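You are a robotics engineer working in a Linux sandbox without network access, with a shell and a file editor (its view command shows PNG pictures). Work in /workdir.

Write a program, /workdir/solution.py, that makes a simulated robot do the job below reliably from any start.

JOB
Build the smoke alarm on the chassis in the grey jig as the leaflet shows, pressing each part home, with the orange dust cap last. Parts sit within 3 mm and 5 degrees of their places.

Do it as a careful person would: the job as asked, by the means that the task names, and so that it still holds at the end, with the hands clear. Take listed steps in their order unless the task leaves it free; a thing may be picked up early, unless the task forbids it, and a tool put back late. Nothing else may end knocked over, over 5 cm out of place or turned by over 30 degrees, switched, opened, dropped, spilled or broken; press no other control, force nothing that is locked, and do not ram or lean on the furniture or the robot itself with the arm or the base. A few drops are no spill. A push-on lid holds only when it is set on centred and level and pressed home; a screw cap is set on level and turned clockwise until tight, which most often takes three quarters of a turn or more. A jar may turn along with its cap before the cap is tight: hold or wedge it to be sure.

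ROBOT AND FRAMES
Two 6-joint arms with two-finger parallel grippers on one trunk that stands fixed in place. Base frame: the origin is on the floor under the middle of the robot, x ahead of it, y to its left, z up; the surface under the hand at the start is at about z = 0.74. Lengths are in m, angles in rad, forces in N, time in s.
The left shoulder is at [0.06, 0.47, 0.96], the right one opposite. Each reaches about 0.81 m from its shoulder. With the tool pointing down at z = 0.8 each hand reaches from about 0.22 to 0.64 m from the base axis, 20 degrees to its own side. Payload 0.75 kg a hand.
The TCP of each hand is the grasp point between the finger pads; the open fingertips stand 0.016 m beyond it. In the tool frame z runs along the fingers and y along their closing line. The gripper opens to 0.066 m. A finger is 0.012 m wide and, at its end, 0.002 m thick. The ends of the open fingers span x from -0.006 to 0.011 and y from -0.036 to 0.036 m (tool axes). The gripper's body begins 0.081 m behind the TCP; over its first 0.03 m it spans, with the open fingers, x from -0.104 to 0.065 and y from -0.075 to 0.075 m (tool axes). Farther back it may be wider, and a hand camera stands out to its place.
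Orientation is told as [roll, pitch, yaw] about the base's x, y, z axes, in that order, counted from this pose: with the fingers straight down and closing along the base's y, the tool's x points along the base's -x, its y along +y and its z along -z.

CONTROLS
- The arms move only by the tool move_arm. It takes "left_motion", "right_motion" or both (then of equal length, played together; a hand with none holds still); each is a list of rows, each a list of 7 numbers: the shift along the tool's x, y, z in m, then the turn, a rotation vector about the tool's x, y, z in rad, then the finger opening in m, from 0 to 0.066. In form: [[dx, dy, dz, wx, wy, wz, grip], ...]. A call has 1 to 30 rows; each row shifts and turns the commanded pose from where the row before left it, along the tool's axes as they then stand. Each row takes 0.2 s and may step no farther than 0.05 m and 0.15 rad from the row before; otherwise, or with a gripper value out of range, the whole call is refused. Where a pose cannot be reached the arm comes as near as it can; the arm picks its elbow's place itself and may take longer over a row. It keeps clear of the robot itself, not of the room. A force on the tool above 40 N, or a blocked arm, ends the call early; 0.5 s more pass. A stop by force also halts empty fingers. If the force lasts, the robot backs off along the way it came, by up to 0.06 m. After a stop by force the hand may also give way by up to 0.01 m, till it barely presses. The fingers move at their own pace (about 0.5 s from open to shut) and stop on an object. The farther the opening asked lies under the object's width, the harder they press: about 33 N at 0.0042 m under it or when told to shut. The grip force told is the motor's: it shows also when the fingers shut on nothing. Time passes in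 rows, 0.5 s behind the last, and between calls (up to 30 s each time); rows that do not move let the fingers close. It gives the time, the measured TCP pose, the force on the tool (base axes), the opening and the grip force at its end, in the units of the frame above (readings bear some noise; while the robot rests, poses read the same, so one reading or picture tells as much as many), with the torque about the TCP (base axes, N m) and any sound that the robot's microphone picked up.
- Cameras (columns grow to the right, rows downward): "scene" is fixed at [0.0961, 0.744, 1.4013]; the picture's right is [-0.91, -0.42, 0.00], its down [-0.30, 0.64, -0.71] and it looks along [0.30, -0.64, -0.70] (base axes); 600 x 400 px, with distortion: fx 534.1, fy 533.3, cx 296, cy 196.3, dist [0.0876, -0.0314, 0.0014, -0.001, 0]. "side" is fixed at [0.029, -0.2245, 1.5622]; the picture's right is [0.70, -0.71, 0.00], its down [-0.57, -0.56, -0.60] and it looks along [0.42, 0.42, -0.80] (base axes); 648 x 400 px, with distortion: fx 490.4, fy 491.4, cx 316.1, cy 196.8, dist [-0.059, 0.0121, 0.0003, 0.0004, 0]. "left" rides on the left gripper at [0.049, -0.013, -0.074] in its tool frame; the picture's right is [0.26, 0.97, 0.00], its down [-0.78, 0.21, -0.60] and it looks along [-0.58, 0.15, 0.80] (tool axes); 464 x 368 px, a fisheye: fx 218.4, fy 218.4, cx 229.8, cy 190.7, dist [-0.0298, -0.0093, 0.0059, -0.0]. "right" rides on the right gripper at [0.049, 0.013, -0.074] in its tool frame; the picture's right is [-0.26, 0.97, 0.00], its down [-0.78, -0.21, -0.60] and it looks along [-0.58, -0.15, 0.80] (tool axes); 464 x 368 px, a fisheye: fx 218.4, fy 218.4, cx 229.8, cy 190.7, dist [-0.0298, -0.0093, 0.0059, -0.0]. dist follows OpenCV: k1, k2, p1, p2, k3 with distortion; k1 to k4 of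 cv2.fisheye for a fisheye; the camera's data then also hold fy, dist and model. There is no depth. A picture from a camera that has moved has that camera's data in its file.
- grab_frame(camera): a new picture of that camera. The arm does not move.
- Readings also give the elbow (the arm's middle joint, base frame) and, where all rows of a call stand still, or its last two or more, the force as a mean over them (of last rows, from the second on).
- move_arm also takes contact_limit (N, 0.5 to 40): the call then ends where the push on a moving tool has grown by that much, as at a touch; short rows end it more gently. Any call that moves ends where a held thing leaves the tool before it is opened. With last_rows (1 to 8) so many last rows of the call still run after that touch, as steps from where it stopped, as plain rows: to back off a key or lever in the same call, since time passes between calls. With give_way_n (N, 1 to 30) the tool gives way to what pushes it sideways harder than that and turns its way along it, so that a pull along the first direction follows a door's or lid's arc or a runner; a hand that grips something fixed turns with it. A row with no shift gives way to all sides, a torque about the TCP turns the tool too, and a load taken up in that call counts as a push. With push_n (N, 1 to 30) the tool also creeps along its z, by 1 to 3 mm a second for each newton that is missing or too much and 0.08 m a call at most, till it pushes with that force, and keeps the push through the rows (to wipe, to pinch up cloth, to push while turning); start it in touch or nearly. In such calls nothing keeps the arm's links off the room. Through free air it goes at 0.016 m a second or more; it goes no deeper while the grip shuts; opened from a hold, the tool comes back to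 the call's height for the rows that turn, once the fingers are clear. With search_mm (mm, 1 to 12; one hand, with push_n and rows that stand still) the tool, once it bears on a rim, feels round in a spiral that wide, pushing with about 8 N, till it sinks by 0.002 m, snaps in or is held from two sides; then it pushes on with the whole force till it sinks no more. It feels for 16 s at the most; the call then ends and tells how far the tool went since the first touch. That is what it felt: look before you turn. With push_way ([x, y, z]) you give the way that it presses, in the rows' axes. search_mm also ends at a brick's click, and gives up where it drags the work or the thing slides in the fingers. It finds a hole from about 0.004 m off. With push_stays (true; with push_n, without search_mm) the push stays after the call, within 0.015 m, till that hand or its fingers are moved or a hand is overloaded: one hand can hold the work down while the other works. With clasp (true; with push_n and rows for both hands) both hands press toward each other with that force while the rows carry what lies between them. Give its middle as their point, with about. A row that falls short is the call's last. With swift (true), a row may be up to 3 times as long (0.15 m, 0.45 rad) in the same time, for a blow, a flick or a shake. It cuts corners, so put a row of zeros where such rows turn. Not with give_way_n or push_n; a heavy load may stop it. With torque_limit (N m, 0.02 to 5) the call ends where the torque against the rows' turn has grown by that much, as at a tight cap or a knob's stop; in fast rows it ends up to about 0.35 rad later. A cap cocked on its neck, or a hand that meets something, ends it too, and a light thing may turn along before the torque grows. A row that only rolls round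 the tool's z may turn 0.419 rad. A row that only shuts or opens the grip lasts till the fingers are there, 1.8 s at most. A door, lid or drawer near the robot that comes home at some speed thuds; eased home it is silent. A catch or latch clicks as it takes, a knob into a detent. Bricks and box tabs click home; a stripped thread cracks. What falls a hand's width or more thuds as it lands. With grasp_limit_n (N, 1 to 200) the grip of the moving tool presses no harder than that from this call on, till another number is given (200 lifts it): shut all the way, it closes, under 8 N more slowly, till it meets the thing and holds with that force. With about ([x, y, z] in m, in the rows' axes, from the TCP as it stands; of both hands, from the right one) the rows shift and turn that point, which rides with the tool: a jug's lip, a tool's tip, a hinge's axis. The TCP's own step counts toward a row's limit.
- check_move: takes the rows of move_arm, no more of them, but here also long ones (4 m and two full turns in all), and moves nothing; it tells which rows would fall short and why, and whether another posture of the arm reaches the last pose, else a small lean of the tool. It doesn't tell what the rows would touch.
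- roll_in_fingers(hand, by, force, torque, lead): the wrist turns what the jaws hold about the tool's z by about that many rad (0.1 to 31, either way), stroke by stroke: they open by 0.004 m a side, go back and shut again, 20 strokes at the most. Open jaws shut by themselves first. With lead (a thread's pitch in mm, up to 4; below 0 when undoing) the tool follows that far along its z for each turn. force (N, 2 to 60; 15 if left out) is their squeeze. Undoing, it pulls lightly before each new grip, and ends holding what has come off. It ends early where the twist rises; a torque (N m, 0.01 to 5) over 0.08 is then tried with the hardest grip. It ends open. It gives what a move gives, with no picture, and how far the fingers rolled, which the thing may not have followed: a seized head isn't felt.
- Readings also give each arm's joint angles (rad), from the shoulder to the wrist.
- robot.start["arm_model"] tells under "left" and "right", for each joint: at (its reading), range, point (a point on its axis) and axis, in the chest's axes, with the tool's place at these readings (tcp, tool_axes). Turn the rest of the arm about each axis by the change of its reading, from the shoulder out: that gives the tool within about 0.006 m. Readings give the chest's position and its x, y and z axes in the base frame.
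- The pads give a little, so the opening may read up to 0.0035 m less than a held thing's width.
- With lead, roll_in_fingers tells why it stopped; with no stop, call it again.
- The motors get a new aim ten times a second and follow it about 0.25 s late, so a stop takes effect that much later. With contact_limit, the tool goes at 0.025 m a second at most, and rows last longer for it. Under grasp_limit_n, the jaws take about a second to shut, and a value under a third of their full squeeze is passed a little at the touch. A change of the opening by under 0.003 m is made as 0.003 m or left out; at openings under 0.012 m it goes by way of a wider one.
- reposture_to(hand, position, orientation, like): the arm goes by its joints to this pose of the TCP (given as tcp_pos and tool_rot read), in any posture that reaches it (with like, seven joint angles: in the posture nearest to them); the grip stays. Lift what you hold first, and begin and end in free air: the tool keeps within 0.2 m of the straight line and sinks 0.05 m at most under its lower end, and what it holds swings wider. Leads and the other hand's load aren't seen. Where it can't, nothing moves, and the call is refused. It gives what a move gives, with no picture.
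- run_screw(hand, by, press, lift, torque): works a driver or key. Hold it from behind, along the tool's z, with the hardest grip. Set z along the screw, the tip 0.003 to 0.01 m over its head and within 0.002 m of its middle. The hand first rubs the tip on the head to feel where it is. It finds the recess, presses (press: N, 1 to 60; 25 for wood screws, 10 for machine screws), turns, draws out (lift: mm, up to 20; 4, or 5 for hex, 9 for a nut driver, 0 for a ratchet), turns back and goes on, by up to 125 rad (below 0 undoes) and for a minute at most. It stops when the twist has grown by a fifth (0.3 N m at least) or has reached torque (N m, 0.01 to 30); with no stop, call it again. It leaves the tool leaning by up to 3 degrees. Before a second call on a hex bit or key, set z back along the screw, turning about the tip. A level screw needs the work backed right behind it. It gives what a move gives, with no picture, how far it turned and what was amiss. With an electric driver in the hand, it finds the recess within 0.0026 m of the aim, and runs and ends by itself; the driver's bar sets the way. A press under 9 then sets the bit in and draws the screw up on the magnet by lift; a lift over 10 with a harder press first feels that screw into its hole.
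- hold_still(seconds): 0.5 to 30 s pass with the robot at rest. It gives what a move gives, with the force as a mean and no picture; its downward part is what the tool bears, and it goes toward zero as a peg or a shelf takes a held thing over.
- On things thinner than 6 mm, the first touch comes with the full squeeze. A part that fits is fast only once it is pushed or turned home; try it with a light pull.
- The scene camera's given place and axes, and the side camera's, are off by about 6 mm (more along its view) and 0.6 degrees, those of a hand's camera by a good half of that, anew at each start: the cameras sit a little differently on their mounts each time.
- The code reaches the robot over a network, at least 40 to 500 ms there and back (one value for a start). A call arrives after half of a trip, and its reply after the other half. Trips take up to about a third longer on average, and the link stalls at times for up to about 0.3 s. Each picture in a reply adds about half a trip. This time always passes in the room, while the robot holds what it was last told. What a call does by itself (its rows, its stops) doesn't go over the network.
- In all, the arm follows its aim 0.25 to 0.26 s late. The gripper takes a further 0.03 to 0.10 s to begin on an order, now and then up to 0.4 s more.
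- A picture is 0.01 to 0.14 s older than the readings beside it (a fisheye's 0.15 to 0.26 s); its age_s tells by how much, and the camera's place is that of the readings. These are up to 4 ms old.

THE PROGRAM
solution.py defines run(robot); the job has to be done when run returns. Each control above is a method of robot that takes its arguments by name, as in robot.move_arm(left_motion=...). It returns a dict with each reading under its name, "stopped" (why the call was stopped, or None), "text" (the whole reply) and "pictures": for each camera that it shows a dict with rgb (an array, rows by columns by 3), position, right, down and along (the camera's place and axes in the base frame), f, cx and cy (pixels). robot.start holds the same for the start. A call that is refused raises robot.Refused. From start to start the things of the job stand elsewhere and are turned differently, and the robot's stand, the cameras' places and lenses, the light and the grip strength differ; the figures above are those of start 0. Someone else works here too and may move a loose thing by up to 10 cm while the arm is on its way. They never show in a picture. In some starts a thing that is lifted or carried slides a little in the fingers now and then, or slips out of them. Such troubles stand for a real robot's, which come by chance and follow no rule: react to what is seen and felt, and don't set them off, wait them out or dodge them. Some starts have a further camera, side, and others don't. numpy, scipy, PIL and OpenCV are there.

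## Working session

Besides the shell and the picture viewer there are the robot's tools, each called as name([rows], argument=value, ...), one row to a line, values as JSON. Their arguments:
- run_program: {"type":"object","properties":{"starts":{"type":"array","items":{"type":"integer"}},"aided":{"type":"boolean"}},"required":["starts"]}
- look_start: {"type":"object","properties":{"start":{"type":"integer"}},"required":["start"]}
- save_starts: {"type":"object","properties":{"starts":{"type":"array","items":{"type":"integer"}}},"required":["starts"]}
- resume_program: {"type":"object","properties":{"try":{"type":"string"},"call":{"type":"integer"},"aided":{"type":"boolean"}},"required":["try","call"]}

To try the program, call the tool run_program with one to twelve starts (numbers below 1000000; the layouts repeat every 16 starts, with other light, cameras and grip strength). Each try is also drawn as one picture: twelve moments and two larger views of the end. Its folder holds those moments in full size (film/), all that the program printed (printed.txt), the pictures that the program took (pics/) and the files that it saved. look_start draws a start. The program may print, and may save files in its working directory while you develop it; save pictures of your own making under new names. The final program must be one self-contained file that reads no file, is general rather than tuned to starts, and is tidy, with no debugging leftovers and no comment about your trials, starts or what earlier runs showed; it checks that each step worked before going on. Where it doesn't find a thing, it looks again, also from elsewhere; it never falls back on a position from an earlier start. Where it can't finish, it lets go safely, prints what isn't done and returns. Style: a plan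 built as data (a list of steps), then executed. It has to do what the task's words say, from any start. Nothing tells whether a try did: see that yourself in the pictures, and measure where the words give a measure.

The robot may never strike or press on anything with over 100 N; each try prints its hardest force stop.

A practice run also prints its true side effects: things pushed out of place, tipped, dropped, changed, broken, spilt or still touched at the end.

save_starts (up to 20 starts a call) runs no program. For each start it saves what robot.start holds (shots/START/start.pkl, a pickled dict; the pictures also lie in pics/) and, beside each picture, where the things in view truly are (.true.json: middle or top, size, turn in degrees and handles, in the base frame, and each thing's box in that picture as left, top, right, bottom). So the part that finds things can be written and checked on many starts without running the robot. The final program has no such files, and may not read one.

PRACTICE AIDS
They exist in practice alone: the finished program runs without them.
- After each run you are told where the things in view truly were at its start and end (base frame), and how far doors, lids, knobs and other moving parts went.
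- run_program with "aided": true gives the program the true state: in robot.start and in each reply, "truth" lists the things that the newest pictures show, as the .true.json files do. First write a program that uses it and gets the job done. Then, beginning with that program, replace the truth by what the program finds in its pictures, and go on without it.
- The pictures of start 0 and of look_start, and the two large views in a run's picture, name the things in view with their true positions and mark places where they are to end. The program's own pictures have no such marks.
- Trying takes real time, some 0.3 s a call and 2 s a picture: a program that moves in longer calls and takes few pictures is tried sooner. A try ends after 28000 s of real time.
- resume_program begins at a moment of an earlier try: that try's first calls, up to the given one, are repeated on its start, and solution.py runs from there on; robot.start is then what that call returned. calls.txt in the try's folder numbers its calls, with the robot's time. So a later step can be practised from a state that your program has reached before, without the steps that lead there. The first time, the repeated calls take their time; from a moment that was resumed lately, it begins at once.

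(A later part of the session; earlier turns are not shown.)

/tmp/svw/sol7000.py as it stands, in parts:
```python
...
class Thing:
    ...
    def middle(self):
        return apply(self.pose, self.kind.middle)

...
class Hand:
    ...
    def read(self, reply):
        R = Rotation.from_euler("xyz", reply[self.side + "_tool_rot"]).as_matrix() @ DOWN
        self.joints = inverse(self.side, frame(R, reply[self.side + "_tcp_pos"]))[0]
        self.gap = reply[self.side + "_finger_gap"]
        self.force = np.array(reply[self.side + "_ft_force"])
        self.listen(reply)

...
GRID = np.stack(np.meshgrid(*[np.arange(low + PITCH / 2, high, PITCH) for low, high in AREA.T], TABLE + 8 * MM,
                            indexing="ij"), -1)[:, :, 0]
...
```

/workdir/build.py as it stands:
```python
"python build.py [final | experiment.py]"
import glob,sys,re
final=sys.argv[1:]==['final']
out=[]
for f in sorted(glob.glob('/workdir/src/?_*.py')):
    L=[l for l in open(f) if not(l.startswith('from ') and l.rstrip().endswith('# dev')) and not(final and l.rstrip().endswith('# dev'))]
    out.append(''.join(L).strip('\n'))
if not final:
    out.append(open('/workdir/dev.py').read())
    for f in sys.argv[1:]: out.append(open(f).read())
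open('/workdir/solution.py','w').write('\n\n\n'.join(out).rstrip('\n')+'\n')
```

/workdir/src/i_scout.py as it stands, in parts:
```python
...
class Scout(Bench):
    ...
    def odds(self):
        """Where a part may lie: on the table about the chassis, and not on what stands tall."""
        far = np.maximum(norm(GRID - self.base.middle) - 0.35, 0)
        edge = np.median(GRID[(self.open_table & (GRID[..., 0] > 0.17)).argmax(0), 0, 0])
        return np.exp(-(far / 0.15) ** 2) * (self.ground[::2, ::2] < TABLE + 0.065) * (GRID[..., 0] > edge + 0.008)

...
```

```bash
cd /workdir && cat src/d_world.py src/e_hand.py
```

```text
from c_models import *  # dev

# ---------------------------------------------------------------- what is known, and how well


class Belief:
    """One Kalman filter over the errors of the arms and the poses of the things."""

    def __init__(self):
        self.covariance = np.zeros((0, 0))
        self.members = []

    def join(self, member, covariance):
        n, m = len(self.covariance), len(covariance)
        self.covariance = np.pad(self.covariance, (0, m))
        member.slot = slice(n, n + m)
        self.members.append(member)
        self.reset(member, covariance)

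    def reset(self, member, covariance):
        self.covariance[member.slot], self.covariance[:, member.slot] = 0, 0
        self.covariance[member.slot, member.slot] = covariance

    def widen(self, member, covariance):
        self.covariance[member.slot, member.slot] += covariance

    def rows(self, *blocks):
        """A measurement's Jacobian from pairs of a member and its block."""
        J = np.zeros((6, len(self.covariance)))
        for member, part in blocks:
            J[:, member.slot] += part
        return J

    def doubt(self, J):
        return J @ self.covariance @ J.T

    def surprise(self, J, information, pull):
        """The squared distance, in deviations, of a measurement from what was expected."""
        residual = np.linalg.lstsq(information, pull, rcond=1e-9)[0]
        return residual @ np.linalg.solve(np.eye(6) + information @ self.doubt(J), pull)

    def update(self, J, information, pull):
        """Takes in a measurement given as its information and that times its residual."""
        gain = self.covariance @ J.T @ np.linalg.inv(np.eye(6) + information @ self.doubt(J))
        change = gain @ pull
        self.covariance = self.covariance - gain @ information @ J @ self.covariance
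        self.covariance = (self.covariance + self.covariance.T) / 2
        for member in self.members:
            member.correct(change[member.slot])


class Thing:
    """A rigid thing. Its pose is in the base frame, or in the camera's frame of the hand that holds it."""

    def __init__(self, belief, kind):
        self.belief, self.kind, self.name = belief, kind, kind.name
        self.solids = kind.solids
        self.pose = self.holder = None
        self.fitted = self.identified = False
        belief.join(self, spread(0.1, 30))

    @property
    def middle(self):
        return apply(self.pose, self.kind.middle)

    def put(self, pose, covariance, holder=None):
        if self.kind.symmetry == 2 and not holder:
            pose = min(self.kind.alike(pose), key=lambda twin: twin[2, 0] + twin[2, 1])
        self.pose, self.holder = pose, holder
        self.belief.reset(self, covariance)

    def correct(self, change):
        if self.pose is not None:
            self.pose = moved(self.pose, change, self.middle)

    def tie(self, carrier, pose, covariance):
        """Takes the thing as fixed to its carrier, at about that pose."""
        self.put(pose, spread(0.1, 30))
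        lever = jacobian(lambda step: moved(carrier.pose, step, carrier.middle), np.zeros(6), self.middle)
        self.belief.update(self.belief.rows((self, np.eye(6)), (carrier, -lever)), np.linalg.inv(covariance), np.zeros(6))

    def world_pose(self):
        return self.holder.camera() @ self.pose if self.holder else self.pose

    def nearest_rest(self):
        """The nearest way of resting: the side that is down, and the rotation that lays it level."""
        R = self.pose[:3, :3]
        if self.kind.round:
            below = R.T @ -UP
            R = R @ rz(np.arctan2(-below[0], below[1]))
        down = min(self.kind.rests, key=lambda side: (R @ side)[2])
        return down, swing(R @ down, -UP)

    def rest_on(self, supports, limit=14):
        """Takes the thing as level, and as on one of the supports if any are named, if what was seen allows it."""
        down, level = self.nearest_rest()
        bottom = self.middle[2] - ((self.kind.points - self.kind.middle) @ down).max()
        J = self.belief.rows((self, np.eye(6)))
        information = np.diag([0, 0, bool(supports) / (0.3 * MM), 1 / (0.4 * DEG), 1 / (0.4 * DEG), 0]) ** 2
        pulls = [information @ np.r_[0, 0, z - bottom, logm(level)] for z in supports or [bottom]]
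        pull = min(pulls, key=lambda pull: self.belief.surprise(J, information, pull))
        trace("rest", self.name, [self.belief.surprise(J, information, p) for p in pulls], (bottom - TABLE) / MM, logm(level) / DEG)  # dev
        if self.belief.surprise(J, information, pull) < limit:
            self.belief.update(J, information, pull)


class View:
    """A picture with its lens and, from a hand's camera, that hand."""
    lenses = {}

    def __init__(self, picture, hand=None):
        key = picture["f"], picture["cx"], picture["cy"], picture["rgb"].shape
        if key not in View.lenses:
            View.lenses[key] = Lens(picture)
        self.lens, self.rgb, self.hand = View.lenses[key], picture["rgb"], hand
        axes = np.array([picture["right"], picture["down"], picture["along"]]).T
        self.stated = frame(Rotation.from_matrix(axes).as_matrix(), picture["position"])
        if hand:
            self.joints = inverse(hand.side, self.stated @ inv(hand.mount))[0]
            self.fingers = finger_solids(hand.gap)

    @property
    def camera(self):
        return self.hand.camera(self.joints) if self.hand else self.stated

    @property
    def up(self):
        return self.camera[2, :3]

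    def sight(self, point):
        return (point - self.camera[:3, 3]) / norm(point - self.camera[:3, 3])

    def sees(self, thing):
        return thing.pose is not None and thing.holder in (None, self.hand)

    def pose_of(self, thing):
        return thing.pose if thing.holder else inv(self.camera) @ thing.pose

    def rows(self, thing):
        """How the thing's pose in this picture depends on what is not known exactly."""
        if thing.holder:
            return thing.belief.rows((thing, np.eye(6)))
        into_camera = np.kron(np.eye(2), self.camera[:3, :3].T)
        arm = jacobian(lambda errors: self.hand.camera(self.joints, errors), self.hand.errors, thing.middle)
        return thing.belief.rows((thing, into_camera), (self.hand, -into_camera @ arm))

    def matcher(self, thing, pose, others, margin):
        bodies = [(other.solids, self.pose_of(other)) for other in others if other is not thing and self.sees(other)]
        if thing is not self.hand.fingers:
            bodies.append((self.fingers, self.hand.fingers.pose))
        return Matcher(self, thing.solids, thing.kind.middle, pose, bodies, margin, UP if thing.kind.round else None)

    def match(self, thing, others=(), leeway=0):
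        """Fits the thing near where it is expected."""
        expected = self.pose_of(thing)
        doubt = thing.belief.doubt(self.rows(thing)) + leeway
        pixels = self.lens.focal[0] / norm(apply(expected, thing.kind.middle)) * np.sqrt(
            np.trace(doubt[:3, :3]) / 2 + np.trace(doubt[3:, 3:]) * thing.kind.radius ** 2 / 4)
        reach = int(min(3 * pixels + 2, 70))
        matcher = self.matcher(thing, expected, others, 12 + reach)
        if not matcher.visible:
            return Fit(expected)
        start = matcher.slide(expected, reach)[0] if pixels > 5 and not thing.holder else expected
        levels = [COARSE] * int(pixels > 3) + [MEDIUM, FINE]
        covariance = 4 * doubt + spread(0.5 * MM, 0.5)
        fit = matcher.align(start, expected, covariance, levels)
        fit.pull = (fit.information + np.linalg.inv(covariance)) @ step_to(
            fit.pose, expected, apply(expected, thing.kind.middle))
        trace_fit(self, thing, matcher, fit, expected, pixels, others, doubt)  # dev
        return fit

    def evidence(self, thing, fit):
        """A fit as a measurement, trusted no more than the thing's size in the picture warrants."""
        sight = apply(fit.pose, thing.kind.middle)
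        distance = norm(sight)
        size = self.lens.focal[0] * thing.kind.radius / distance
        floor = spread(0.0012 * distance, (0.45 / size + 0.002) / DEG)
        floor[:3, :3] += np.outer(sight, sight) * (0.25 / size + 0.003) ** 2
        tilt = (140 if thing.kind.slender else 35) / size ** 2
        floor[3:, 3:] += (np.eye(3) - np.outer(sight, sight) / distance ** 2) * tilt ** 2
        soften = np.linalg.inv(np.eye(6) + fit.information @ floor * (4 if thing is self.hand.held else 1))
        return self.rows(thing), soften @ fit.information, soften @ fit.pull

    def surprise(self, thing, fit):
        return thing.belief.surprise(*self.evidence(thing, fit))

    def accept(self, thing, fit):
        thing.belief.update(*self.evidence(thing, fit))

    def observe(self, thing, others=(), least=0.45):
        """Refines the thing's pose from this picture; tells whether it was there."""
        fit = self.match(thing, others)
        if fit.score >= least:
            self.accept(thing, fit)
        return fit.score >= least

    def recognise(self, thing, place, others, reach, support=TABLE):
        """The best fit of the thing about a place, in any way that it can rest; upside down is less likely."""
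        poses = [inv(self.camera) @ pose for pose in thing.kind.ways_to_rest(place, support)]
        pixels = int(min(reach * self.lens.focal[0] / norm(apply(poses[0], thing.kind.middle)), 90))
        matcher = self.matcher(thing, poses[0], others, 25 + pixels)
        tries = sorted([matcher.slide(pose, pixels) for pose in poses if matcher.visible], key=lambda found: -found[1])
        fits, sides = [Fit(poses[0])], set()
        for rank, (pose, _) in enumerate(tries):
            side = tuple(np.round(self.up @ pose[:3, :3]))
            if rank > 2 and side in sides:
                continue
            sides.add(side)
            matcher = self.matcher(thing, pose, others, 16)
            if matcher.visible:
                fits.append(matcher.align(pose, pose, spread(6 * MM, 15), [COARSE, MEDIUM, FINE]))
        trace("  recognise", thing.name, [(f.score, f.proof) for f in fits[1:]]); self.fits = fits[1:]  # dev
        return max(fits, key=lambda fit: fit.proof * (0.88 if self.up @ fit.pose[:3, 2] < -0.7 else 1))

    def adopt(self, thing, fit):
        """Takes a fit as all that is known of the thing."""
        thing.put(self.camera @ fit.pose, spread(40 * MM, 12))
        fit.pull = np.zeros(6)
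        self.accept(thing, fit)
from d_world import *  # dev

# ---------------------------------------------------------------- arms

TIPS = frame(p=(0.0025, 0, 0.016))
STIFFNESS = np.array([43.0, 265, 227, 10, 37, 10])
ARM_DOUBT = np.r_[[0.04] * 6, [0.002, 0.002, 0.002, 0.004, 0.004, 0.004], [0.006] * 3, [0.002] * 3, [0.004] * 3]
ZEROS, PLAY, BASE_SHIFT, LENS_SHIFT, LENS_TURN = slice(6), slice(6, 12), slice(12, 15), slice(15, 18), slice(18, 21)


class Setback(Exception):
    """Something did not go as planned; the step is taken up again."""


def lead(q, heading):
    """How far the command has to lie from the joints to outweigh gravity, and friction along the heading."""
    elbow = UPPER_ARM @ ry(q[1])[0]
    hand = 0.8 * FOREARM * np.sin(q[1] + q[2]) + 0.06
    sag = np.array([0, 0.005 + 0.0275 * (elbow + hand), 0.03 * hand, 0, 0, 0])
    return (np.array([4.0, 0, 0, 2.5, 2, 4]) * 1e-3 + 0.7 * sag) * heading - sag


class Hand:
    """One arm with its gripper and camera. Its frame lies between the fingertips.

    The errors are those of the joints' zeros, the joints' play, the base's place and the camera's mount.
    """

    def __init__(self, robot, belief, side):
        self.robot, self.belief, self.side = robot, belief, side
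        self.errors = np.zeros(len(ARM_DOUBT))
        belief.join(self, np.diag(ARM_DOUBT ** 2))
        self.grip, self.held, self.pinch, self.snapped = OPEN, None, None, False
        self.stopped = None
        self.read(robot.start)
        self.command = self.joints + lead(self.joints, 0)
        self.mount, self.looks = inv(forward(side, self.joints)) @ View(robot.start["pictures"][side]).stated, 1
        self.fingers = Thing(belief, Kind("fingers", finger_solids(OPEN)))
        self.fingers.put(inv(self.mount) @ TIPS, spread(3 * MM, 0.4), self)
        self.last_seen_at = self.joints

    def read(self, reply):
        R = Rotation.from_euler("xyz", reply[self.side + "_tool_rot"]).as_matrix() @ DOWN
        self.joints = inverse(self.side, frame(R, reply[self.side + "_tcp_pos"]))[0]
        self.gap = reply[self.side + "_finger_gap"]
        self.force = np.array(reply[self.side + "_ft_force"])
        self.listen(reply)

    def listen(self, reply):
        self.snapped |= any(sound in str(reply.get("heard")) for sound in ("snap", "click"))

    def correct(self, change):
        self.errors = self.errors + change

    def lens_on_tool(self, errors):
        return self.mount @ frame(expm(errors[LENS_TURN]), errors[LENS_SHIFT])

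    def camera(self, joints=None, errors=None):
        joints = self.joints if joints is None else joints
        errors = self.errors if errors is None else errors
        tool = forward(self.side, joints + errors[ZEROS] + errors[PLAY])
        return shifted(tool @ self.lens_on_tool(errors), errors[BASE_SHIFT])

    def pose(self, joints=None):
        return self.camera(joints) @ self.fingers.pose

    def solve(self, T):
        """The joint readings at which the hand is at T, and the reach that this takes."""
        tool = shifted(T @ inv(self.lens_on_tool(self.errors) @ self.fingers.pose), -self.errors[BASE_SHIFT])
        joints, reach = inverse(self.side, tool, 0.599)
        return joints - self.errors[ZEROS] - self.errors[PLAY], reach

    def strain(self, T, spare=0.0):
        """A cost for the posture at T: infinite without that much reach to spare, and high near the limits."""
        q, reach = self.solve(T)
        q = np.moveaxis(q, -1, 0)
        ahead = T[..., 0, 3] - (WRIST_TO_TCP + TIPS[2, 3]) * T[..., 0, 2] - spare
        allowed = ((reach < 0.596 - spare) & (reach > 0.24 + spare) & (q[1] < 1.205 - 3 * spare) & (ahead > 0.215)
                   & (np.abs(q[3]) < 2.1 - 10 * spare) & (np.abs(q[4] - 1.15) < 1 - 6 * spare)
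                   & (np.abs(q[5]) < 3 - 10 * spare))
        cost = (np.maximum(reach - 0.565, 0) / 0.018) ** 2 + (np.maximum(0.33 - reach, 0) / 0.06) ** 2
        cost += (np.maximum(q[1] - 1.1, 0) / 0.04) ** 2 + (np.maximum(0.5 - q[4], 0) / 0.25) ** 2
        cost += 0.05 * q[5] ** 2 + 0.2 * q[3] ** 2
        return np.where(allowed, cost, np.inf)

    def look(self):
        self.listen(reply := self.robot.grab_frame(camera=self.side))
        picture = reply["pictures"][self.side]
        self.looks += 1
        mount, pivot = inv(forward(self.side, self.joints)) @ View(picture).stated, self.mount[:3, 3]
        self.mount = moved(self.mount, step_to(mount, self.mount, pivot) / self.looks, pivot)
        view = View(picture, self)
        kept = 0.85 * np.exp(-np.abs(view.joints - self.last_seen_at).sum() / 0.7)
        play = np.arange(self.slot.start, self.slot.stop)[PLAY]
        self.errors[PLAY] *= kept
        self.belief.covariance[play] *= kept
        self.belief.covariance[:, play] *= kept
        self.belief.covariance[play, play] += (1 - kept ** 2) * ARM_DOUBT[PLAY] ** 2
        self.joints = self.last_seen_at = view.joints
        self.fingers.solids = view.fingers
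        trace_view(view)  # dev
        return view

    def find_fingers(self, view):
        """Shifts the model of the fingers until it covers the dark part of the picture."""
        grey = view.rgb.max(-1)
        dark = np.where(grey < 0.45 * np.percentile(grey[view.lens.clear], 75), 1, -2) * view.lens.clear

        def overlap(pose):
            return dark[Canvas(view, (0, 0, *view.lens.size), 1).draw([(view.fingers, pose)]).face > 0].sum()

        pose = stated = inv(self.mount) @ TIPS
        for stride in np.array([5, 4, 3, 3, 2, 2, 1, 1]) * MM:
            for axis in pose[:3, :3].T:
                pose = max((shifted(pose, axis * stride * way) for way in (0, -1, 1)), key=overlap)
        self.fingers.put(pose, spread(2 * MM, 0.4), self)
        self.errors[LENS_SHIFT] = stated[:3, 3] - pose[:3, 3]

    def follow(self, path, still=1, free=True):
        """Plays a path of joint readings. In free air, what a joint is left short of is learnt."""
        commands, at, heading = [self.command], self.joints, np.zeros(6)
        for q in path:
            moving = np.abs(q - at) > 6e-4
            heading, at = np.where(moving, np.sign(q - at), heading), np.where(moving, q, at)
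            commands.append(np.where(moving, q + lead(q, heading), commands[-1]))
        before = self.joints
        ran = self.play(commands[1:] + commands[-1:] * still)
        ran = ran and not (free and norm(self.force) > 27)
        if free and ran:
            share = 1.0 if norm(at - before) > 0.15 else 0.6
            self.command = self.command + share * np.abs(heading) * (self.joints - at)
        trace_move(self, before, path, commands, heading, not ran, free)  # dev
        if free and not ran:
            raise Setback(self.stopped or "a hand did not get where it was sent")

    def play(self, commands, **options):
        """Sends joint commands as rows; tells whether they all ran."""
        rows = []
        for a, b in zip([self.command] + commands, commands):
            for pieces in itertools.count(1):
                poses = [forward(self.side, q) for q in np.linspace(a, b, pieces + 1)]
                steps = [inv(A) @ B for A, B in zip(poses, poses[1:])]
                steps = np.array([np.r_[step[:3, 3], logm(step[:3, :3])] for step in steps])
                if norm(steps[:, :3]).max() < 0.049 and norm(steps[:, 3:]).max() < 0.148:
                    break
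            rows += [[*map(float, step), self.grip] for step in steps]
        for first in range(0, len(rows), 30):
            try:
                reply = self.robot.move_arm(**{self.side + "_motion": rows[first:first + 30]}, **options)
            except self.robot.Refused as refusal:
                raise Setback(f"a move was refused: {refusal}") from refusal
            self.read(reply)
            trace_reply(reply)  # dev
            self.stopped = reply["stopped"]
            if reply["stopped"] or "out of reach" in reply["text"]:
                self.command = self.joints + (0 if reply["stopped"] else lead(self.joints, 0))
                return False
        self.command = commands[-1]
        return True

    def line(self, start, goal, stride):
        """Joint readings that take the tips along a straight line while the wrist turns evenly."""
        a, b = self.pose(start), goal
        end = self.solve(goal)[0]
        count = int(max(norm(b[:3, 3] - a[:3, 3]) / stride, norm(end - start) / 0.135)) + 1
        path = []
        for share in np.arange(1, count + 1) / count:
            q = start + share * (end - start)
            on_line = frame(self.pose(q)[:3, :3], a[:3, 3] + share * (b[:3, 3] - a[:3, 3]))
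            bent, reach = self.solve(on_line)
            path.append(bent if 0.25 < reach < 0.598 and np.abs(bent - q).max() < 0.4 else q)
        return path

    def go(self, *poses, stride=0.035, **options):
        path = [self.joints]
        for T in poses:
            path += self.line(path[-1], T, stride)
        if norm(self.pose(path[-2])[:3, 3] - poses[-1][:3, 3]) > 0.008 or norm(path[-1] - path[-2]) > 0.04:
            path[-1:] = [path[-2] + share * (path[-1] - path[-2]) for share in (0.65, 0.92, 1)]
        self.follow(path[1:], **options)

    def lag(self):
        return forward(self.side, self.command)[:3, 3] - forward(self.side, self.joints)[:3, 3]

    def lower(self, aim, tolerance, gate=0.0, point=(0, 0, 0), radius=0.0, watch=None):
        """Creeps down to the pose that aim gives, or until the hand is held up.

        The point has to be in line within the tolerance as it passes the gate, a height over the aim, and less
        so above and below it. The joints stick and jump, so the steps are small and the wrist alone steers.
        """
        start = self.lag()
        for count in range(70):
            if watch and count % 2:
                watch()
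            pivot, lag = apply(self.pose(), point), self.lag() - start
            error = step_to(aim(), self.pose(), pivot)
            height, off = -error[2], norm(error[[0, 1, 5]] * (1, 1, radius))
            allowed = tolerance * (1 + count / 40) + 0.15 * abs(height - gate)
            trace("    creep", count, (-error[:3] / MM).round(1), error[5] / DEG, "lag", (lag / MM).round(1), self.force)  # dev
            if (height < 0.5 * MM and off < allowed) or lag[2] < -8 * MM or norm(lag[:2]) > 12 * MM:
                break
            sink = min(np.clip(0.25 * abs(height - gate), MM, 3 * MM), height + 0.3 * MM) * (off < allowed)
            command = inverse(self.side, raised(forward(self.side, self.command), -sink))[0]
            if off > 0.6 * (allowed if height < gate else tolerance):
                wrist = jacobian(self.pose, self.joints, pivot)[[0, 1, 5], 3:]
                command[3:] += 0.5 * np.linalg.solve(wrist.T @ wrist + 1e-3 * np.eye(3), wrist.T @ error[[0, 1, 5]])
            if not self.play([command] * 2):
                raise Setback(self.stopped or "a pose was out of reach")

    def press(self, force, point=(0, 0, 0)):
        """Pushes down at a point of the hand's frame by commanding the soft joints past it, and eases off."""
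        strain = -force * jacobian(self.pose, self.joints, apply(self.pose(), point))[2] / STIFFNESS
        end = self.joints + lead(self.joints, np.tanh(strain / 0.01)) + strain
        self.play(list(np.linspace(self.command, end, 9)[1:]) + [end] * 2)
        trace("press", force, self.force)  # dev
        self.relax()

    def relax(self):
        self.play(list(np.linspace(self.command, self.joints + lead(self.joints, 0), 4)[1:]))

    def set_grip(self, opening, **options):
        self.grip = float(np.clip(opening, 0, OPEN))
        self.play([self.command] * 2, **options)

    def grips(self):
        return max(self.pinch.width - self.pinch.give, 1.2 * MM) < self.gap < self.pinch.width + 2.5 * MM

    def check_grip(self):
        if not self.grips():
            raise Setback(f"the {self.held.name} has left the fingers")

    def in_camera(self, covariance, drop=0.0):
        """A covariance in the hand's axes, and a further deviation up or down, in the camera's axes."""
        axes, up = np.kron(np.eye(2), self.fingers.pose[:3, :3]), np.r_[self.camera()[2, :3], 0, 0, 0]
        return axes @ covariance @ axes.T + np.outer(up, up) * drop ** 2

    def take(self, part):
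        """Notes the part as held: the pads have squared it and pushed it to their middle."""
        pose, closing = inv(self.pose()) @ part.pose, np.eye(3)[1]
        across = pose[:3, self.pinch.axis]
        if self.pinch.round:
            across = closing - pose[:3, 2] * pose[1, 2]
        pinched = apply(pose, self.pinch.point)
        pose = moved(pose, np.r_[0, -pinched[1], 0, logm(swing(across * np.sign(across[1]), closing))], pinched)
        part.put(self.fingers.pose @ pose, self.in_camera(spread([MM, 0.4 * MM, MM], [1.5, 3, 1.5])), self)
        self.held = part

    def let_go(self, covariance):
        part, self.held = self.held, None
        part.put(part.world_pose(), covariance)

    def in_hand(self):
        return inv(self.fingers.pose) @ self.held.pose

    def pose_for(self, target):
        """Where the hand has to be for what it holds to be at the target."""
        return target @ inv(self.in_hand())
```

```bash
cd /workdir && cat src/f_planner.py src/g_survey.py src/h_bench.py; cat dev.py x0.py x5.py tq.sh tg.sh
```

```text
from e_hand import *  # dev

# ---------------------------------------------------------------- room for the hands, and grasps

AREA = np.array([[0.1, -0.7], [1.0, 0.7]])


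def finger_cloud(opening):
    """Points on the outside of the fingers, in the hand's frame."""
    sections = [(0, -5, 5, 2), (-7, -7.5, 6.5, 4.2), (-15, -10.2, 8.2, 6.6), (-25, -13.7, 10.3, 9.8),
                (-38, -18.2, 13, 13.8), (-54, -24, 16.4, 18.8), (-70, -29.7, 24.7, 24)]
    return np.array([(x, side * (opening / MM / 2 - 0.096 * z + out), z) for z, x0, x1, thick in sections
                     for x in (x0, (x0 + x1) / 2, x1) for out in (0, thick) for side in (-1, 1)]) * MM


BODY_CLOUD = np.array(
    [(x, y, z) for z in (-97, -127) for x in (-106, -65, -22, 20, 62) for y in (-75, -37, 0, 37, 75)]
    + [(x, y, -82) for x in (35, 60) for y in (-25, 25)]
    + [(x, y, z) for z in (-170, -215, -250) for x in (-40, 40) for y in (-40, 40)]) * MM


class Relief:
    """The height of what stands on the table, millimetre by millimetre."""

    def __init__(self, ground, things):
        self.fine = ground.copy()
        for thing in things:
            for solid in thing.kind.solids:
                points = apply(thing.pose, solid.points)
                cells = np.round((points[:, 1::-1] - AREA[0, ::-1]) / MM).astype(np.int32)
                x, y, width, height = cv2.boundingRect(cells)
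                patch = self.fine[max(y, 0):y + height, max(x, 0):x + width]
                mask = np.zeros(patch.shape, np.float32)
                if mask.size:
                    cv2.fillConvexPoly(mask, cv2.convexHull(cells) - (max(x, 0), max(y, 0)), points[:, 2].max())
                    np.maximum(patch, mask, out=patch)
        self.grown = {}

    def height(self, points, margin):
        """The greatest height within the margin, in mm, of each point."""
        if margin not in self.grown:
            kernel = disc(margin) if margin < 8 else np.ones((2 * margin + 1,) * 2, np.uint8)
            self.grown[margin] = cv2.dilate(self.fine, kernel)
        cells = np.clip(((points[..., :2] - AREA[0]) / MM + 0.5).astype(int), 0, np.array(self.fine.shape) - 1)
        return self.grown[margin][cells[..., 0], cells[..., 1]]

    def clearance(self, poses, cloud, margin):
        """How far the cloud stays above everything, for each pose."""
        points = cloud @ np.swapaxes(poses[..., :3, :3], -1, -2) + poses[..., None, :3, 3]
        return (points[..., 2] - self.height(points, margin)).min(-1)


def bare_table():
    return np.full(np.round((AREA[1] - AREA[0]) / MM).astype(int), TABLE, np.float32)


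def lean_of(poses):
    return np.arccos(np.clip(-poses[..., 2, 2], -1, 1))


def posture_cost(hand, poses, relief, opening, spare=0.0):
    """What it costs to have the hand at each pose; infinite where it cannot be."""
    cost = np.full(poses.shape[:-2], np.inf)
    steep = lean_of(poses) < 58 * DEG
    cost[steep] = hand.strain(poses[steep], spare)
    able = np.isfinite(cost)
    poses, fingers = poses[able], finger_cloud(opening)
    room = np.where(relief.clearance(poses, BODY_CLOUD, 22) < 4 * MM, np.inf, 0)
    for margin, least, penalty in ((1, 0.4 * MM, 60), (3, 0.4 * MM, 2), (6, 0.4 * MM, 0.7), (1, 2 * MM, 0.5)):
        room += penalty * (relief.clearance(poses, fingers, margin) < least)
    room[(fingers @ poses[:, 2, :3].T + poses[:, 2, 3]).min(0) < TABLE + 0.4 * MM] = np.inf
    sight = np.arccos(-poses[:, 2, :3] @ [-0.5, 0, 0.866])
    cost[able] += room + (lean_of(poses) / (30 * DEG)) ** 2 + (np.maximum(sight - 45 * DEG, 0) / (30 * DEG)) ** 2
    return cost


def fitting_cost(hand, poses, relief, pinch, lean, spare=0.0):
    """The same at a seat, where the hand opens little and should not lean by more than that."""
    cost = posture_cost(hand, poses, relief, pinch.width + RELEASE, spare)
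    return 2 * cost + 0.8 * np.maximum(lean_of(poses) - lean, 0) / DEG


RELEASE = 8 * MM
SPARE = 10 * MM


class Grasps:
    """The hand poses of one pinch in the part's frame. Those of one column are all one to a round part."""

    def __init__(self, kind, pinch):
        self.kind, self.pinch = kind, pinch
        spins = np.arange(0, 360, 15 if pinch.round else 180)
        leans = np.arange(-180, 180, 7.5) if len(kind.rests) > 1 else np.arange(-45, 46, 7.5)
        depths = np.array([2.5, 0, -2][:2 + kind.slender]) * MM
        spin, lean, depth = np.meshgrid(spins * DEG, leans * DEG, depths, indexing="ij")
        R = swing(np.eye(3)[1], np.eye(3)[pinch.axis]) @ rz(spin) @ ry(lean) @ DOWN
        shape = (len(spins), -1) if kind.round and pinch.round else (1, -1)
        self.poses = frame(R, pinch.point + depth[..., None] * R[..., 2]).reshape(*shape, 4, 4)
        self.shallow = 0.08 * (depths[0] - depth).reshape(shape) ** 2 / MM ** 2

    def taking(self, hands, part_poses, relief):
        """Costs by part pose, hand, row and column."""
        poses = np.array(part_poses)[:, None, None] @ self.poses
        costs = [posture_cost(hand, poses, relief, self.pinch.opening, SPARE / 2) for hand in hands]
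        return np.stack(costs, 1) + self.shallow

    def fitting(self, hands, seat, relief, lean):
        poses = (seat[None] if self.kind.round else self.kind.alike(seat))[:, None, None] @ self.poses
        return np.stack([fitting_cost(hand, poses, relief, self.pinch, lean, SPARE).min((0, 1)) for hand in hands])


@dataclass
class Transfer:
    """One pick: which hand takes the part how, and where it goes if that is not yet its seat."""
    hand: Hand
    pinch: Pinch
    grasp: np.ndarray
    stop: np.ndarray = None


def plan_transfer(hands, thing, seat, lean, stops, relief, shunned):
    """The first transfer of the cheapest chain that brings the thing to its seat by way of the stops.

    A small part may also be taken askew, as it turns square between the pads.
    """
    sets = [Grasps(thing.kind, pinch) for pinch in thing.kind.pinches]
    twists = np.array([0, -12, 12, -24, 24] if thing.kind.radius < 0.02 else [0])
    skewed = np.array([moved(thing.pose, np.r_[0, 0, 0, twist * DEG * UP], thing.middle) for twist in twists])
    starts = [grasps.taking(hands, skewed, relief) + (twists.reshape(-1, 1, 1, 1) / 8) ** 2 for grasps in sets]
    for (grasps, start), tried in itertools.product(zip(sets, starts), shunned):
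        likeness = np.einsum("...ij,ij", (thing.pose @ grasps.poses)[..., :3, :3], tried[:3, :3])
        start += 4 * (likeness > 1 + 2 * np.cos(25 * DEG))
    start = np.concatenate([start.min((0, 2)) for start in starts], -1)
    onward = np.concatenate([grasps.fitting(hands, seat, relief, lean) for grasps in sets], -1)
    via, regrasp = np.full(onward.shape, -1), 30 if thing.kind.slender else 7
    if not (start + onward).min() < regrasp + 3 and len(stops):
        between = np.array([np.concatenate([grasps.taking(hands, [stop], relief).min((0, 2)) for grasps in sets], -1)
                            for stop in stops])
        for _ in range(3):
            through = between + (between + onward).min((1, 2))[:, None, None] + regrasp
            via = np.where(through.min(0) < onward, through.argmin(0), via)
            onward = np.minimum(through.min(0), onward)
    total = start + onward
    if not np.isfinite(total.min()):
        return None
    hand, column = np.unravel_index(total.argmin(), total.shape)
    stop = stops[via[hand, column]] if via[hand, column] >= 0 else None
    trace("plan", thing.name, hands[hand].side, "cost", total.min(), start[hand, column], "via", stop is not None and apply(stop, thing.kind.middle) / MM)  # dev
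    for grasps, start in zip(sets, starts):
        if column < start.shape[3]:
            twist, row = np.unravel_index(start[:, hand, :, column].argmin(), start.shape[::2])
            _T.twist = twists[twist]  # dev
            return Transfer(hands[hand], grasps.pinch, inv(thing.pose) @ skewed[twist] @ grasps.poses[row, column], stop)
        column -= start.shape[3]
from f_planner import *  # dev

# ---------------------------------------------------------------- the table from above

PITCH = 2 * MM
GRID = np.stack(np.meshgrid(*[np.arange(low + PITCH / 2, high, PITCH) for low, high in AREA.T], TABLE + 8 * MM,
                            indexing="ij"), -1)[:, :, 0]
OVERHEAD = View({"rgb": np.zeros((160, 160, 3)), "f": 1 / PITCH, "cx": 79.5, "cy": 79.5, "position": (0, 0, TABLE + 1),
                 "right": (0, 1, 0), "down": (1, 0, 0), "along": (0, 0, -1)})


def hues(tones):
    """Tones with their common part, the brightness, played down."""
    return tones - 0.85 * tones.mean(-1, keepdims=True)


def square(side):
    return np.ones((int(side / PITCH) | 1,) * 2, np.uint8)


class Chart:
    """Pictures of the hands' cameras laid flat on the table and joined."""

    def __init__(self, views):
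        self.views, self.weights = views, []
        self.bare = np.zeros(GRID.shape[:2], bool)
        total, summed = np.full(self.bare.shape, 1e-6, np.float32), np.zeros(GRID.shape, np.float32)
        for view in views:
            X = apply(inv(view.camera), GRID)
            pixels = view.lens.project(X).astype(np.float32)
            fingers = Canvas(view, (0, 0, *view.lens.size), 1).draw([(view.fingers, view.hand.fingers.pose)])
            shown = cv2.erode((view.lens.clear & (fingers.face == 0)).astype(np.uint8), disc(5), borderValue=0)
            fade = np.minimum(cv2.distanceTransform(shown, cv2.DIST_L2, 3) / 15, 1)
            layer = cv2.remap(tone(view.rgb), pixels, None, cv2.INTER_LINEAR)
            weight = cv2.remap(fade, pixels, None, cv2.INTER_LINEAR) * (0.3 / norm(X).astype(np.float32)) ** 10
            both = np.minimum(weight, total) > 0.01
            if both.any():
                layer -= np.median(layer[both] - summed[both] / total[both, None], 0)
            summed += layer * weight[..., None]
            total += weight
            self.weights.append(weight)
            self.bare |= cv2.remap(self.plain(view, shown), pixels, None, cv2.INTER_NEAREST) > 0
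        self.seen = total > 1e-3
        self.image = summed / total[..., None]
        self.image[~self.seen] = np.median(self.image[self.seen], 0)

    @staticmethod
    def plain(view, shown):
        """The wide, even stretches of a picture."""
        soft = blur(tone(view.rgb), 1.3)
        slope = norm(np.dstack([cv2.Sobel(soft, -1, 1, 0), cv2.Sobel(soft, -1, 0, 1)])) / 8
        even = (slope < 0.03) & (view.rgb.max(-1) > 50) & (view.rgb.min(-1) < 235)
        even = cv2.erode(even.astype(np.uint8), disc(3)) & shown
        _, labels, stats, _ = cv2.connectedComponentsWithStats(even, connectivity=4)
        return cv2.dilate(even & (stats[:, cv2.CC_STAT_AREA] > 3000)[labels], disc(4))

    def views_of(self, place):
        """The views that show the place, the best first."""
        cell = tuple(np.clip(((place[:2] - AREA[0]) / PITCH).astype(int), 0, np.array(self.bare.shape) - 1))
        order = np.argsort([-weight[cell] for weight in self.weights])
        return [self.views[i] for i in order if self.weights[i][cell] > 1e-3]

    def resemblance(self, kind, poses, sigma):
        """How much each cell looks like the kind from above, pose by pose."""
        half = int(kind.radius / PITCH + 2 * sigma + 2)
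        window = (80 - half, 80 - half, 80 + half, 80 + half)
        disk = cv2.circle(np.zeros((2 * half,) * 2, np.float32), (half, half), half, 1, -1)
        picture = cv2.copyMakeBorder(band(hues(self.image), sigma), half, half - 1, half, half - 1, cv2.BORDER_CONSTANT)
        energy = cv2.matchTemplate((picture * picture).sum(-1), disk, cv2.TM_CCORR)
        for pose in poses:
            canvas = Canvas(OVERHEAD, window, 2).draw([(kind.solids, inv(OVERHEAD.camera) @ pose)])
            cover = canvas.cover()
            outline = cv2.convexHull(cv2.findNonZero((cover > 0.2).astype(np.uint8)))
            lit = (1 - cover) * (1 - 0.35 * blur(cv2.fillConvexPoly(0 * cover, outline, 1), 2))
            match = 0
            for ground in (WOOD, PINK) if kind.radius < 0.04 else (WOOD,):
                model = canvas.image(canvas.dyed(ground)) + lit[..., None] * np.float32(ground)
                model = band(hues(tone(model)), sigma) * disk[..., None]
                both = 2 * cv2.matchTemplate(picture, model, cv2.TM_CCORR) / (energy + (model * model).sum())
                match = np.maximum(match, both)
            yield match * self.seen

    def candidates(self, kind, odds, count):
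        """The places that look most like the kind, weighted by the odds, with their scores."""
        sigma = max(0.9, kind.radius / PITCH / 14)
        best = odds * functools.reduce(np.maximum, self.resemblance(kind, kind.ways_to_rest(step=60), sigma))
        places = []
        for _ in range(count):
            cell = np.unravel_index(best.argmax(), best.shape)
            places.append((float(best[cell]), GRID[cell]))
            best = best * (norm(GRID - GRID[cell]) > max(kind.radius, 0.016))
        return places

    def fixture(self, kind, odds):
        """The score and pose of a wide, flat thing that looks nearly the same from both ends."""
        yaws, scores = np.arange(0, 180, 10) * DEG, []
        for sigma in (kind.radius / PITCH / 14, 1.0):
            maps = odds * np.array(list(self.resemblance(kind, [kind.resting(STANDING, yaw) for yaw in yaws], sigma)))
            index, *cell = np.unravel_index(maps.argmax(), maps.shape)
            yaw, place = yaws[index], GRID[tuple(cell)]
            yaws = yaw + np.add.outer((0, 180), np.arange(-7, 8)).ravel() * DEG
            odds = norm(GRID - place) < 0.02
            scores.append(maps.max())
        return scores[0], kind.resting(STANDING, yaw, place)


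def footprints(things, margin):
    covered = Relief(bare_table(), things).fine[::2, ::2] > TABLE
    return cv2.dilate(covered.astype(np.uint8), disc(margin / PITCH)) > 0


def unknown_heights(explained):
    """Unknown things are taken as 6 cm high and, if they are wide, as rising away from the robot like the leaflet."""
    on_table = np.logical_or.accumulate(explained & (GRID[..., 0] > 0.2))
    unknown = cv2.morphologyEx((on_table & ~explained).astype(np.uint8), cv2.MORPH_OPEN, square(0.03))
    wide = cv2.dilate(cv2.morphologyEx(unknown, cv2.MORPH_OPEN, square(0.15)), square(0.008))
    height = np.maximum(0.06 * unknown, np.minimum(1.4 * PITCH * np.cumsum(wide, 0) * wide, 0.27))
    return TABLE + np.kron(height, np.ones((2, 2))).astype(np.float32)
from g_survey import *  # dev

# ---------------------------------------------------------------- the bench, and moving over it


class Bench:
    """What stands where, and the ways of the hands between it all."""

    def __init__(self, robot, kinds):
        self.belief = Belief()
        self.hands = [Hand(robot, self.belief, side) for side in SIDE]
        self.things = {kind: Thing(self.belief, kind) for kind in (CHASSIS, HOLDER, REST, *kinds)}
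        self.base, self.fixtures = self.things[CHASSIS], [self.things[HOLDER], self.things[REST]]
        self.parts = [self.things[kind] for kind in kinds]
        for fixture in self.fixtures:
            fixture.solids = fixture.solids[1:]
        self.ground = bare_table() + 0.07
        self.open_table = self.explained = None
        self.parked = set()

    def standing(self):
        return [thing for thing in self.things.values() if thing.pose is not None and not thing.holder]

    def near(self, point, distance=0.06):
        """The things that may show beside the point in a picture."""
        return ([thing for thing in self.standing() if norm(thing.middle - point) < distance + thing.kind.radius]
                + [hand.held for hand in self.hands if hand.held])

    def relief(self, without=None):
        return Relief(self.ground, [thing for thing in self.standing() if thing is not without])

    def explain(self, things, margin=0.014):
        """Strikes the things and their shadows off the map of what is unknown."""
        self.explained = self.explained | footprints(things, margin)
        self.ground = unknown_heights(self.explained)

    def clear_along(self, hand, path, relief, margin):
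        poses = np.array([hand.pose(q) for q in path])
        cloud = finger_cloud(hand.gap)
        if hand.held:
            cloud = np.vstack([cloud, apply(hand.in_hand(), hand.held.kind.points)])
        return min(relief.clearance(poses, cloud, margin).min(), relief.clearance(poses, BODY_CLOUD, 20).min())

    def travel(self, hand, goal):
        """Goes up as far as the way needs, across, and down to the goal."""
        for other in self.hands:
            if other is not hand:
                self.park(other)
        self.parked.discard(hand)
        relief, start = self.relief(), hand.pose()
        for height in np.arange(min(start[2, 3], goal[2, 3]), TABLE + 0.25, 0.01):
            first, second = (raised(T, max(height - T[2, 3], 0)) for T in (start, goal))
            begin = hand.solve(first)[0]
            if self.clear_along(hand, [begin] + hand.line(begin, second, 0.012), relief, 15) > 0.016:
                break
        way = [first] * int(first[2, 3] > start[2, 3] + MM) + [second] * int(second[2, 3] > goal[2, 3] + MM)
        hand.go(*way, goal, still=2)

    def park(self, hand):
        if hand not in self.parked:
            start = hand.pose()
            rest = frame(rz(SIDE[hand.side] * 0.3) @ DOWN, (0.33, -SIDE[hand.side] * 0.40, 0.96))
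            hand.go(raised(start, max(TABLE + 0.11 - start[2, 3], 0.002)), rest, still=0)
            self.parked.add(hand)

    def viewpoint(self, hands, point, distance, unlike=()):
        """The best hand and pose to see the point from, along none of the given lines of sight."""
        spin, lean = np.meshgrid(np.arange(0, 360, 15) * DEG, np.arange(-45, 46, 7.5) * DEG)
        R = (rz(spin) @ ry(lean) @ DOWN).reshape(-1, 3, 3)
        poses = frame(R, point - R @ [0.004 + 0.25 * distance, 0, distance])
        relief, options = self.relief(), []
        room = np.minimum(relief.clearance(poses, finger_cloud(OPEN), 15), relief.clearance(poses, BODY_CLOUD, 25))
        for hand in hands:
            sight = point - (poses @ inv(hand.fingers.pose))[:, :3, 3]
            sight /= norm(sight)[:, None]
            cost = hand.strain(poses) + (np.arccos(-sight[:, 2]) / (35 * DEG)) ** 2 + 0.5 * (lean.ravel() / 0.5) ** 2
            cost += 0.4 * norm(hand.solve(poses)[0] - hand.joints) + (hand in self.parked)
            cost[room < 0.014] = np.inf
            for line in unlike:
                cost += 6 * np.maximum(1 - np.arccos(np.clip(sight @ line, -1, 1)) / (40 * DEG), 0)
            options.append((cost.min(), hand, poses[cost.argmin()]))
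        cost, hand, pose = min(options, key=lambda option: option[0])
        if np.isfinite(cost):
            return hand, pose
        if distance > 0.3:
            raise Setback("there is no room to look")
        return self.viewpoint(hands, point, distance + 0.025, unlike)

    def look_at(self, point, distance, hands=None, unlike=()):
        hand, pose = self.viewpoint(hands or self.hands, point, distance, unlike)
        hand.grip = OPEN
        self.travel(hand, pose)
        return hand.look()
import pickle, time, os, traceback
class _T:
    f=None; n=0; t=0; views=[]; moves=[]; shots=[]; c0=time.process_time(); save=True
def _fmt(a):
    if isinstance(a,(float,np.floating)): return ('%.2f'%a).rstrip('0').rstrip('.')
    if isinstance(a,np.ndarray) and a.ndim==0: return _fmt(float(a))
    if isinstance(a,(list,tuple,np.ndarray)): return '['+' '.join(_fmt(x) for x in a)+']'
    return str(a)
def trace(*a):
    if _T.f is None: _T.f=open('trace.txt','w')
    print('%d|%.0f|%.0f'%(_T.n,_T.t,time.process_time()-_T.c0),*map(_fmt,a),file=_T.f,flush=True)
def trace_view(view):
    _T.n+=1; view.n=_T.n
def trace_fit(view,thing,matcher,fit,expected,pixels,others=(),doubt=None):
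    _T.shots.append(dict(n=view.n,name=thing.name,held=bool(thing.holder),expected=expected,doubt=doubt,pose=fit.pose,camera=view.camera,gap=view.hand.gap,side=view.hand.side,fingers=view.hand.fingers.pose,edges=fit.edges,colour=fit.colour,others=[(o.name,view.pose_of(o)) for o in others if o is not thing and view.sees(o)]))
    d=step_to(fit.pose,expected,apply(expected,thing.kind.middle)); R=view.camera[:3,:3]
    trace('  fit',view.n,thing.name,'held' if thing.holder else '','px',pixels,'e',fit.edges,'c',fit.colour,'d',(R@d[:3]/MM).round(1),(R@d[3:]/DEG).round(1))
    if _T.save and hasattr(matcher,'adapted'):
        P=100*matcher.paint(matcher.drawn(fit.pose),2,0.2)**(1/GAMMA)
        os.makedirs('fits',exist_ok=True)
        cv2.imwrite('fits/%03d_%s.jpg'%(view.n,thing.name.split()[-1]),np.clip(np.hstack([matcher.real,P])[:,:,::-1]*1.25,0,255).astype(np.uint8),[1,92])
def trace_move(hand,before,path,command,heading,stopped,free):
    d=step_to(hand.pose(),hand.pose(path[-1]),hand.pose()[:3,3])
    _T.moves.append(dict(side=hand.side,before=before,goal=path[-1],c0=command[0],c1=command[-1],heading=heading,after=hand.joints,n=len(path),stopped=stopped,free=free,force=hand.force,held=hand.held and hand.held.name))
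    trace('    mv',hand.side[0],len(path),((hand.pose()[:3,3]-TABLE*UP)/MM).round(1),'err',(d[:3]/MM).round(1),(d[3:]/DEG).round(1),'F',hand.force)
def trace_reply(reply):
    _T.t=reply['time_s']; e=extra(reply)
    if e: trace('REPLY',e[:300])
def extra(reply):
    return ' / '.join(l for l in reply['text'].split('\n') if l and not l.startswith(('time_s','left_','right_','chest','left joints','right joints','truth','stops so far')))
def trace_end():
    pickle.dump(_T.moves,open('moves.pkl','wb')); pickle.dump(_T.shots,open('fits.pkl','wb'))
NAMES={BOARD:'small circuit board',SENSOR:'yellow light sensor',EMITTER:'blue light emitter',CELL:'lithium cell',HORN:'brass horn',CHAMBER:'smoke chamber',SCREEN:'insect screen',PIPE:'red light pipe',PLUNGER:'test plunger',COVER:'alarm cover',CAP:'orange dust cap',CHASSIS:'alarm chassis'}
class Spy:
    "keeps the truth that comes with replies"
    def __init__(s,robot): s.r=robot; s.start=robot.start; s.truth={}; s.note(robot.start); s.Refused=robot.Refused
    def note(s,r):
        for t in r.get('truth') or []: s.truth[t['name']]=t
        return r
    def __getattr__(s,k): return lambda **kw: s.note(getattr(s.r,k)(**kw))
NAMES[HOLDER]='pink parts holder'; NAMES[REST]='pink board rest'
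def trace_truth(job,part):
    T=job.hands[0].robot.truth; t=T.get(NAMES[part.kind]); c=T.get('alarm chassis'); P=part.world_pose(); mid=apply(P,part.kind.middle)
    if not(t and c): return trace('est',part.name,(mid-TABLE*UP)/MM,P[:3,2])
    off=job.base.pose[:3,3]-c['centre']; off[2]=0
    trace('  truth' if part.holder else 'TRUTH',part.name,(np.array(t['centre'])-TABLE*UP)/MM,t['yaw'],t['tilt'],'est-truth',((mid-off-t['centre'])/MM).round(1),'z axis',P[:3,2])
def trace_survey(job,views):
    pack=lambda v:dict(side=v.hand.side,rgb=v.rgb,joints=v.joints,gap=OPEN,stated=v.stated); R=job.hands[0].robot
    pickle.dump(dict(start={k:v for k,v in R.start.items() if k!='truth'},views=[pack(v) for v in views],extra=[],hands={h.side:(h.errors,h.mount,h.fingers.pose) for h in job.hands},cov=job.belief.covariance,base=job.base.pose,truth=R.truth),open('survey.pkl','wb'))
COVERS=[(0.559, 0.332), (0.501, 0.235), (0.454, 0.165), (0.464, 0.299), (0.505, 0.164), (0.475, 0.271), (0.423, 0.304), (0.52, 0.26), (0.577, 0.119), (0.522, 0.134), (0.59, 0.214), (0.547, 0.242), (0.544, 0.36), (0.528, 0.314), (0.563, 0.219), (0.503, 0.245)]
SUB={}
def dev_plan(job,plan):
    t=job.hands[0].robot.truth.get('alarm cover')
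    if not t: return plan
    lay=int(norm(np.array(COVERS)-t['centre'][:2]).argmin())
    return [plan[i] for i in SUB.get(lay,range(len(plan)))]
def dev_fit(job):
    fit=job.fit
    def f(step):
        try: fit(step)
        except Setback as e:
            if not SUB: raise
            print('FAILED',step.kind.name,e); job.withdraw()
        trace_end()
    return f
SUB.update({1:[0,3,4,5,6],3:[0,4,5,6,3],4:[7,8,9,10],13:[9,10],11:[0,2,1],15:[8,7,9,10]})
#!/bin/bash
# tq.sh run_start from to [pattern] [width]
awk -F'|' -v a=$2 -v b=$3 '$1>=a&&$1<=b' runs/$1/trace.txt | grep -E "${4:-plan|gripped|in hand|fitting cost|OFFSET|DESCEND|press|tip at|TRUTH|DONE|SETBACK|REPLY|RIVAL|search}" | sed 's/^\([0-9]*\)|[0-9]*|[0-9]*/\1/' | cut -c1-${5:-130}
#!/bin/bash
# tg.sh run_start pattern [width]
grep -E "$2" runs/$1/trace.txt | cut -c1-${3:-170}
```

```bash
cd /workdir && python - <<'E'
p='src/i_scout.py'; s=open(p).read()
s=s.replace("""        edge = np.median(GRID[(self.open_table & (GRID[..., 0] > 0.17)).argmax(0), 0, 0])
""","""        ahead = np.abs(GRID[0, :, 1] - self.base.middle[1]) < 0.3
        edge = np.median(GRID[(self.open_table & (GRID[..., 0] > 0.17)).argmax(0)[ahead], 0, 0])
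""")
open(p,'w').write(s)
E
python build.py x0.py && cat t20.sh t20.py t43.py; ls runs | tr '\n' ' '
```

```text
python t20.py 0 $1 > o1.txt & python t20.py 1 $1 > o2.txt; wait; cat o1.txt o2.txt
"take_stock + plans offline"
from sv import *
import time,tr
for path in [p for p in ALL if p>=sys.argv[2]][int(sys.argv[1])::2]:
    job,views,ex,D=load(path); t0=time.time(); job.base.put(D['base'],spread(.0003,.1)); TT=tr.things(int(path.split('start')[1])%16); TT.update(D['truth'])
    job.take_stock(Chart(views)); off=D['base'][:3,3]-TT['alarm chassis']['centre']; off[2]=0; o=[]
    for k,th in job.things.items():
        if k is CHASSIS: continue
        t=TT[NAMES[k]]
        o.append(k.name.split()[-1][:4]+(' NONE' if th.pose is None else ' %.0f'%(norm(th.middle-off-t['centre'])/MM)+('/%.0f'%((np.arctan2(th.pose[1,0],th.pose[0,0])/DEG-t['yaw']+180)%360-180) if k in(HOLDER,REST) else '')))
    print(path[4:],'edge %.0f'%(GRID[...,0][job.odds()>0].min()*1e3),*o,'%.0fs'%(time.time()-t0),flush=True)
from sv import *
import tr
path=sys.argv[1]; job,views,ex,D=load(path); job.base.put(D['base'],spread(.0003,.1)); o=View.recognise
def rec(s,thing,place,*a):
    f=o(s,thing,place,*a)
    if thing.name.split()[-1] in sys.argv[2:]: print(thing.name,(place[:2]*1e3).round(),'e%.2f c%.2f o%.2f h%.2f'%(f.edges,f.colour,f.outline,f.hue))
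    return f
View.recognise=rec; oc=Chart.candidates
def cand(s,kind,*a):
    r=oc(s,kind,*a)
    if kind.name.split()[-1] in sys.argv[2:]: print([round(x[0],2) for x in r])
    return r
Chart.candidates=cand
job.take_stock(Chart(views))
002_start8 003_start0 004_start0 005_start0 005_start1 005_start2 005_start6 006_start11 006_start13 006_start8 007_start13 007_start9 008_start0 008_start11 008_start13 009_start0 009_start11 009_start13 010_start11 010_start13 010_start8 011_start8 012_start16 012_start17 012_start18 012_start19 012_start20 012_start21 012_start24 012_start25 013_start17 013_start19 014_start17 015_start17 016_start17 016_start19 016_start20 016_start27 016_start29 016_start31 017_start17 018_start17 019_start17 019_start20 021_start17 021_start19 021_start20 021_start27 021_start29 021_start31 
```

```bash
cd /workdir && echo "SUB.update({4:[7,8,9,10],13:[9,10]})" > x5.py && python build.py x0.py x5.py && python -c "import solution"
```

```text
(no output)
```

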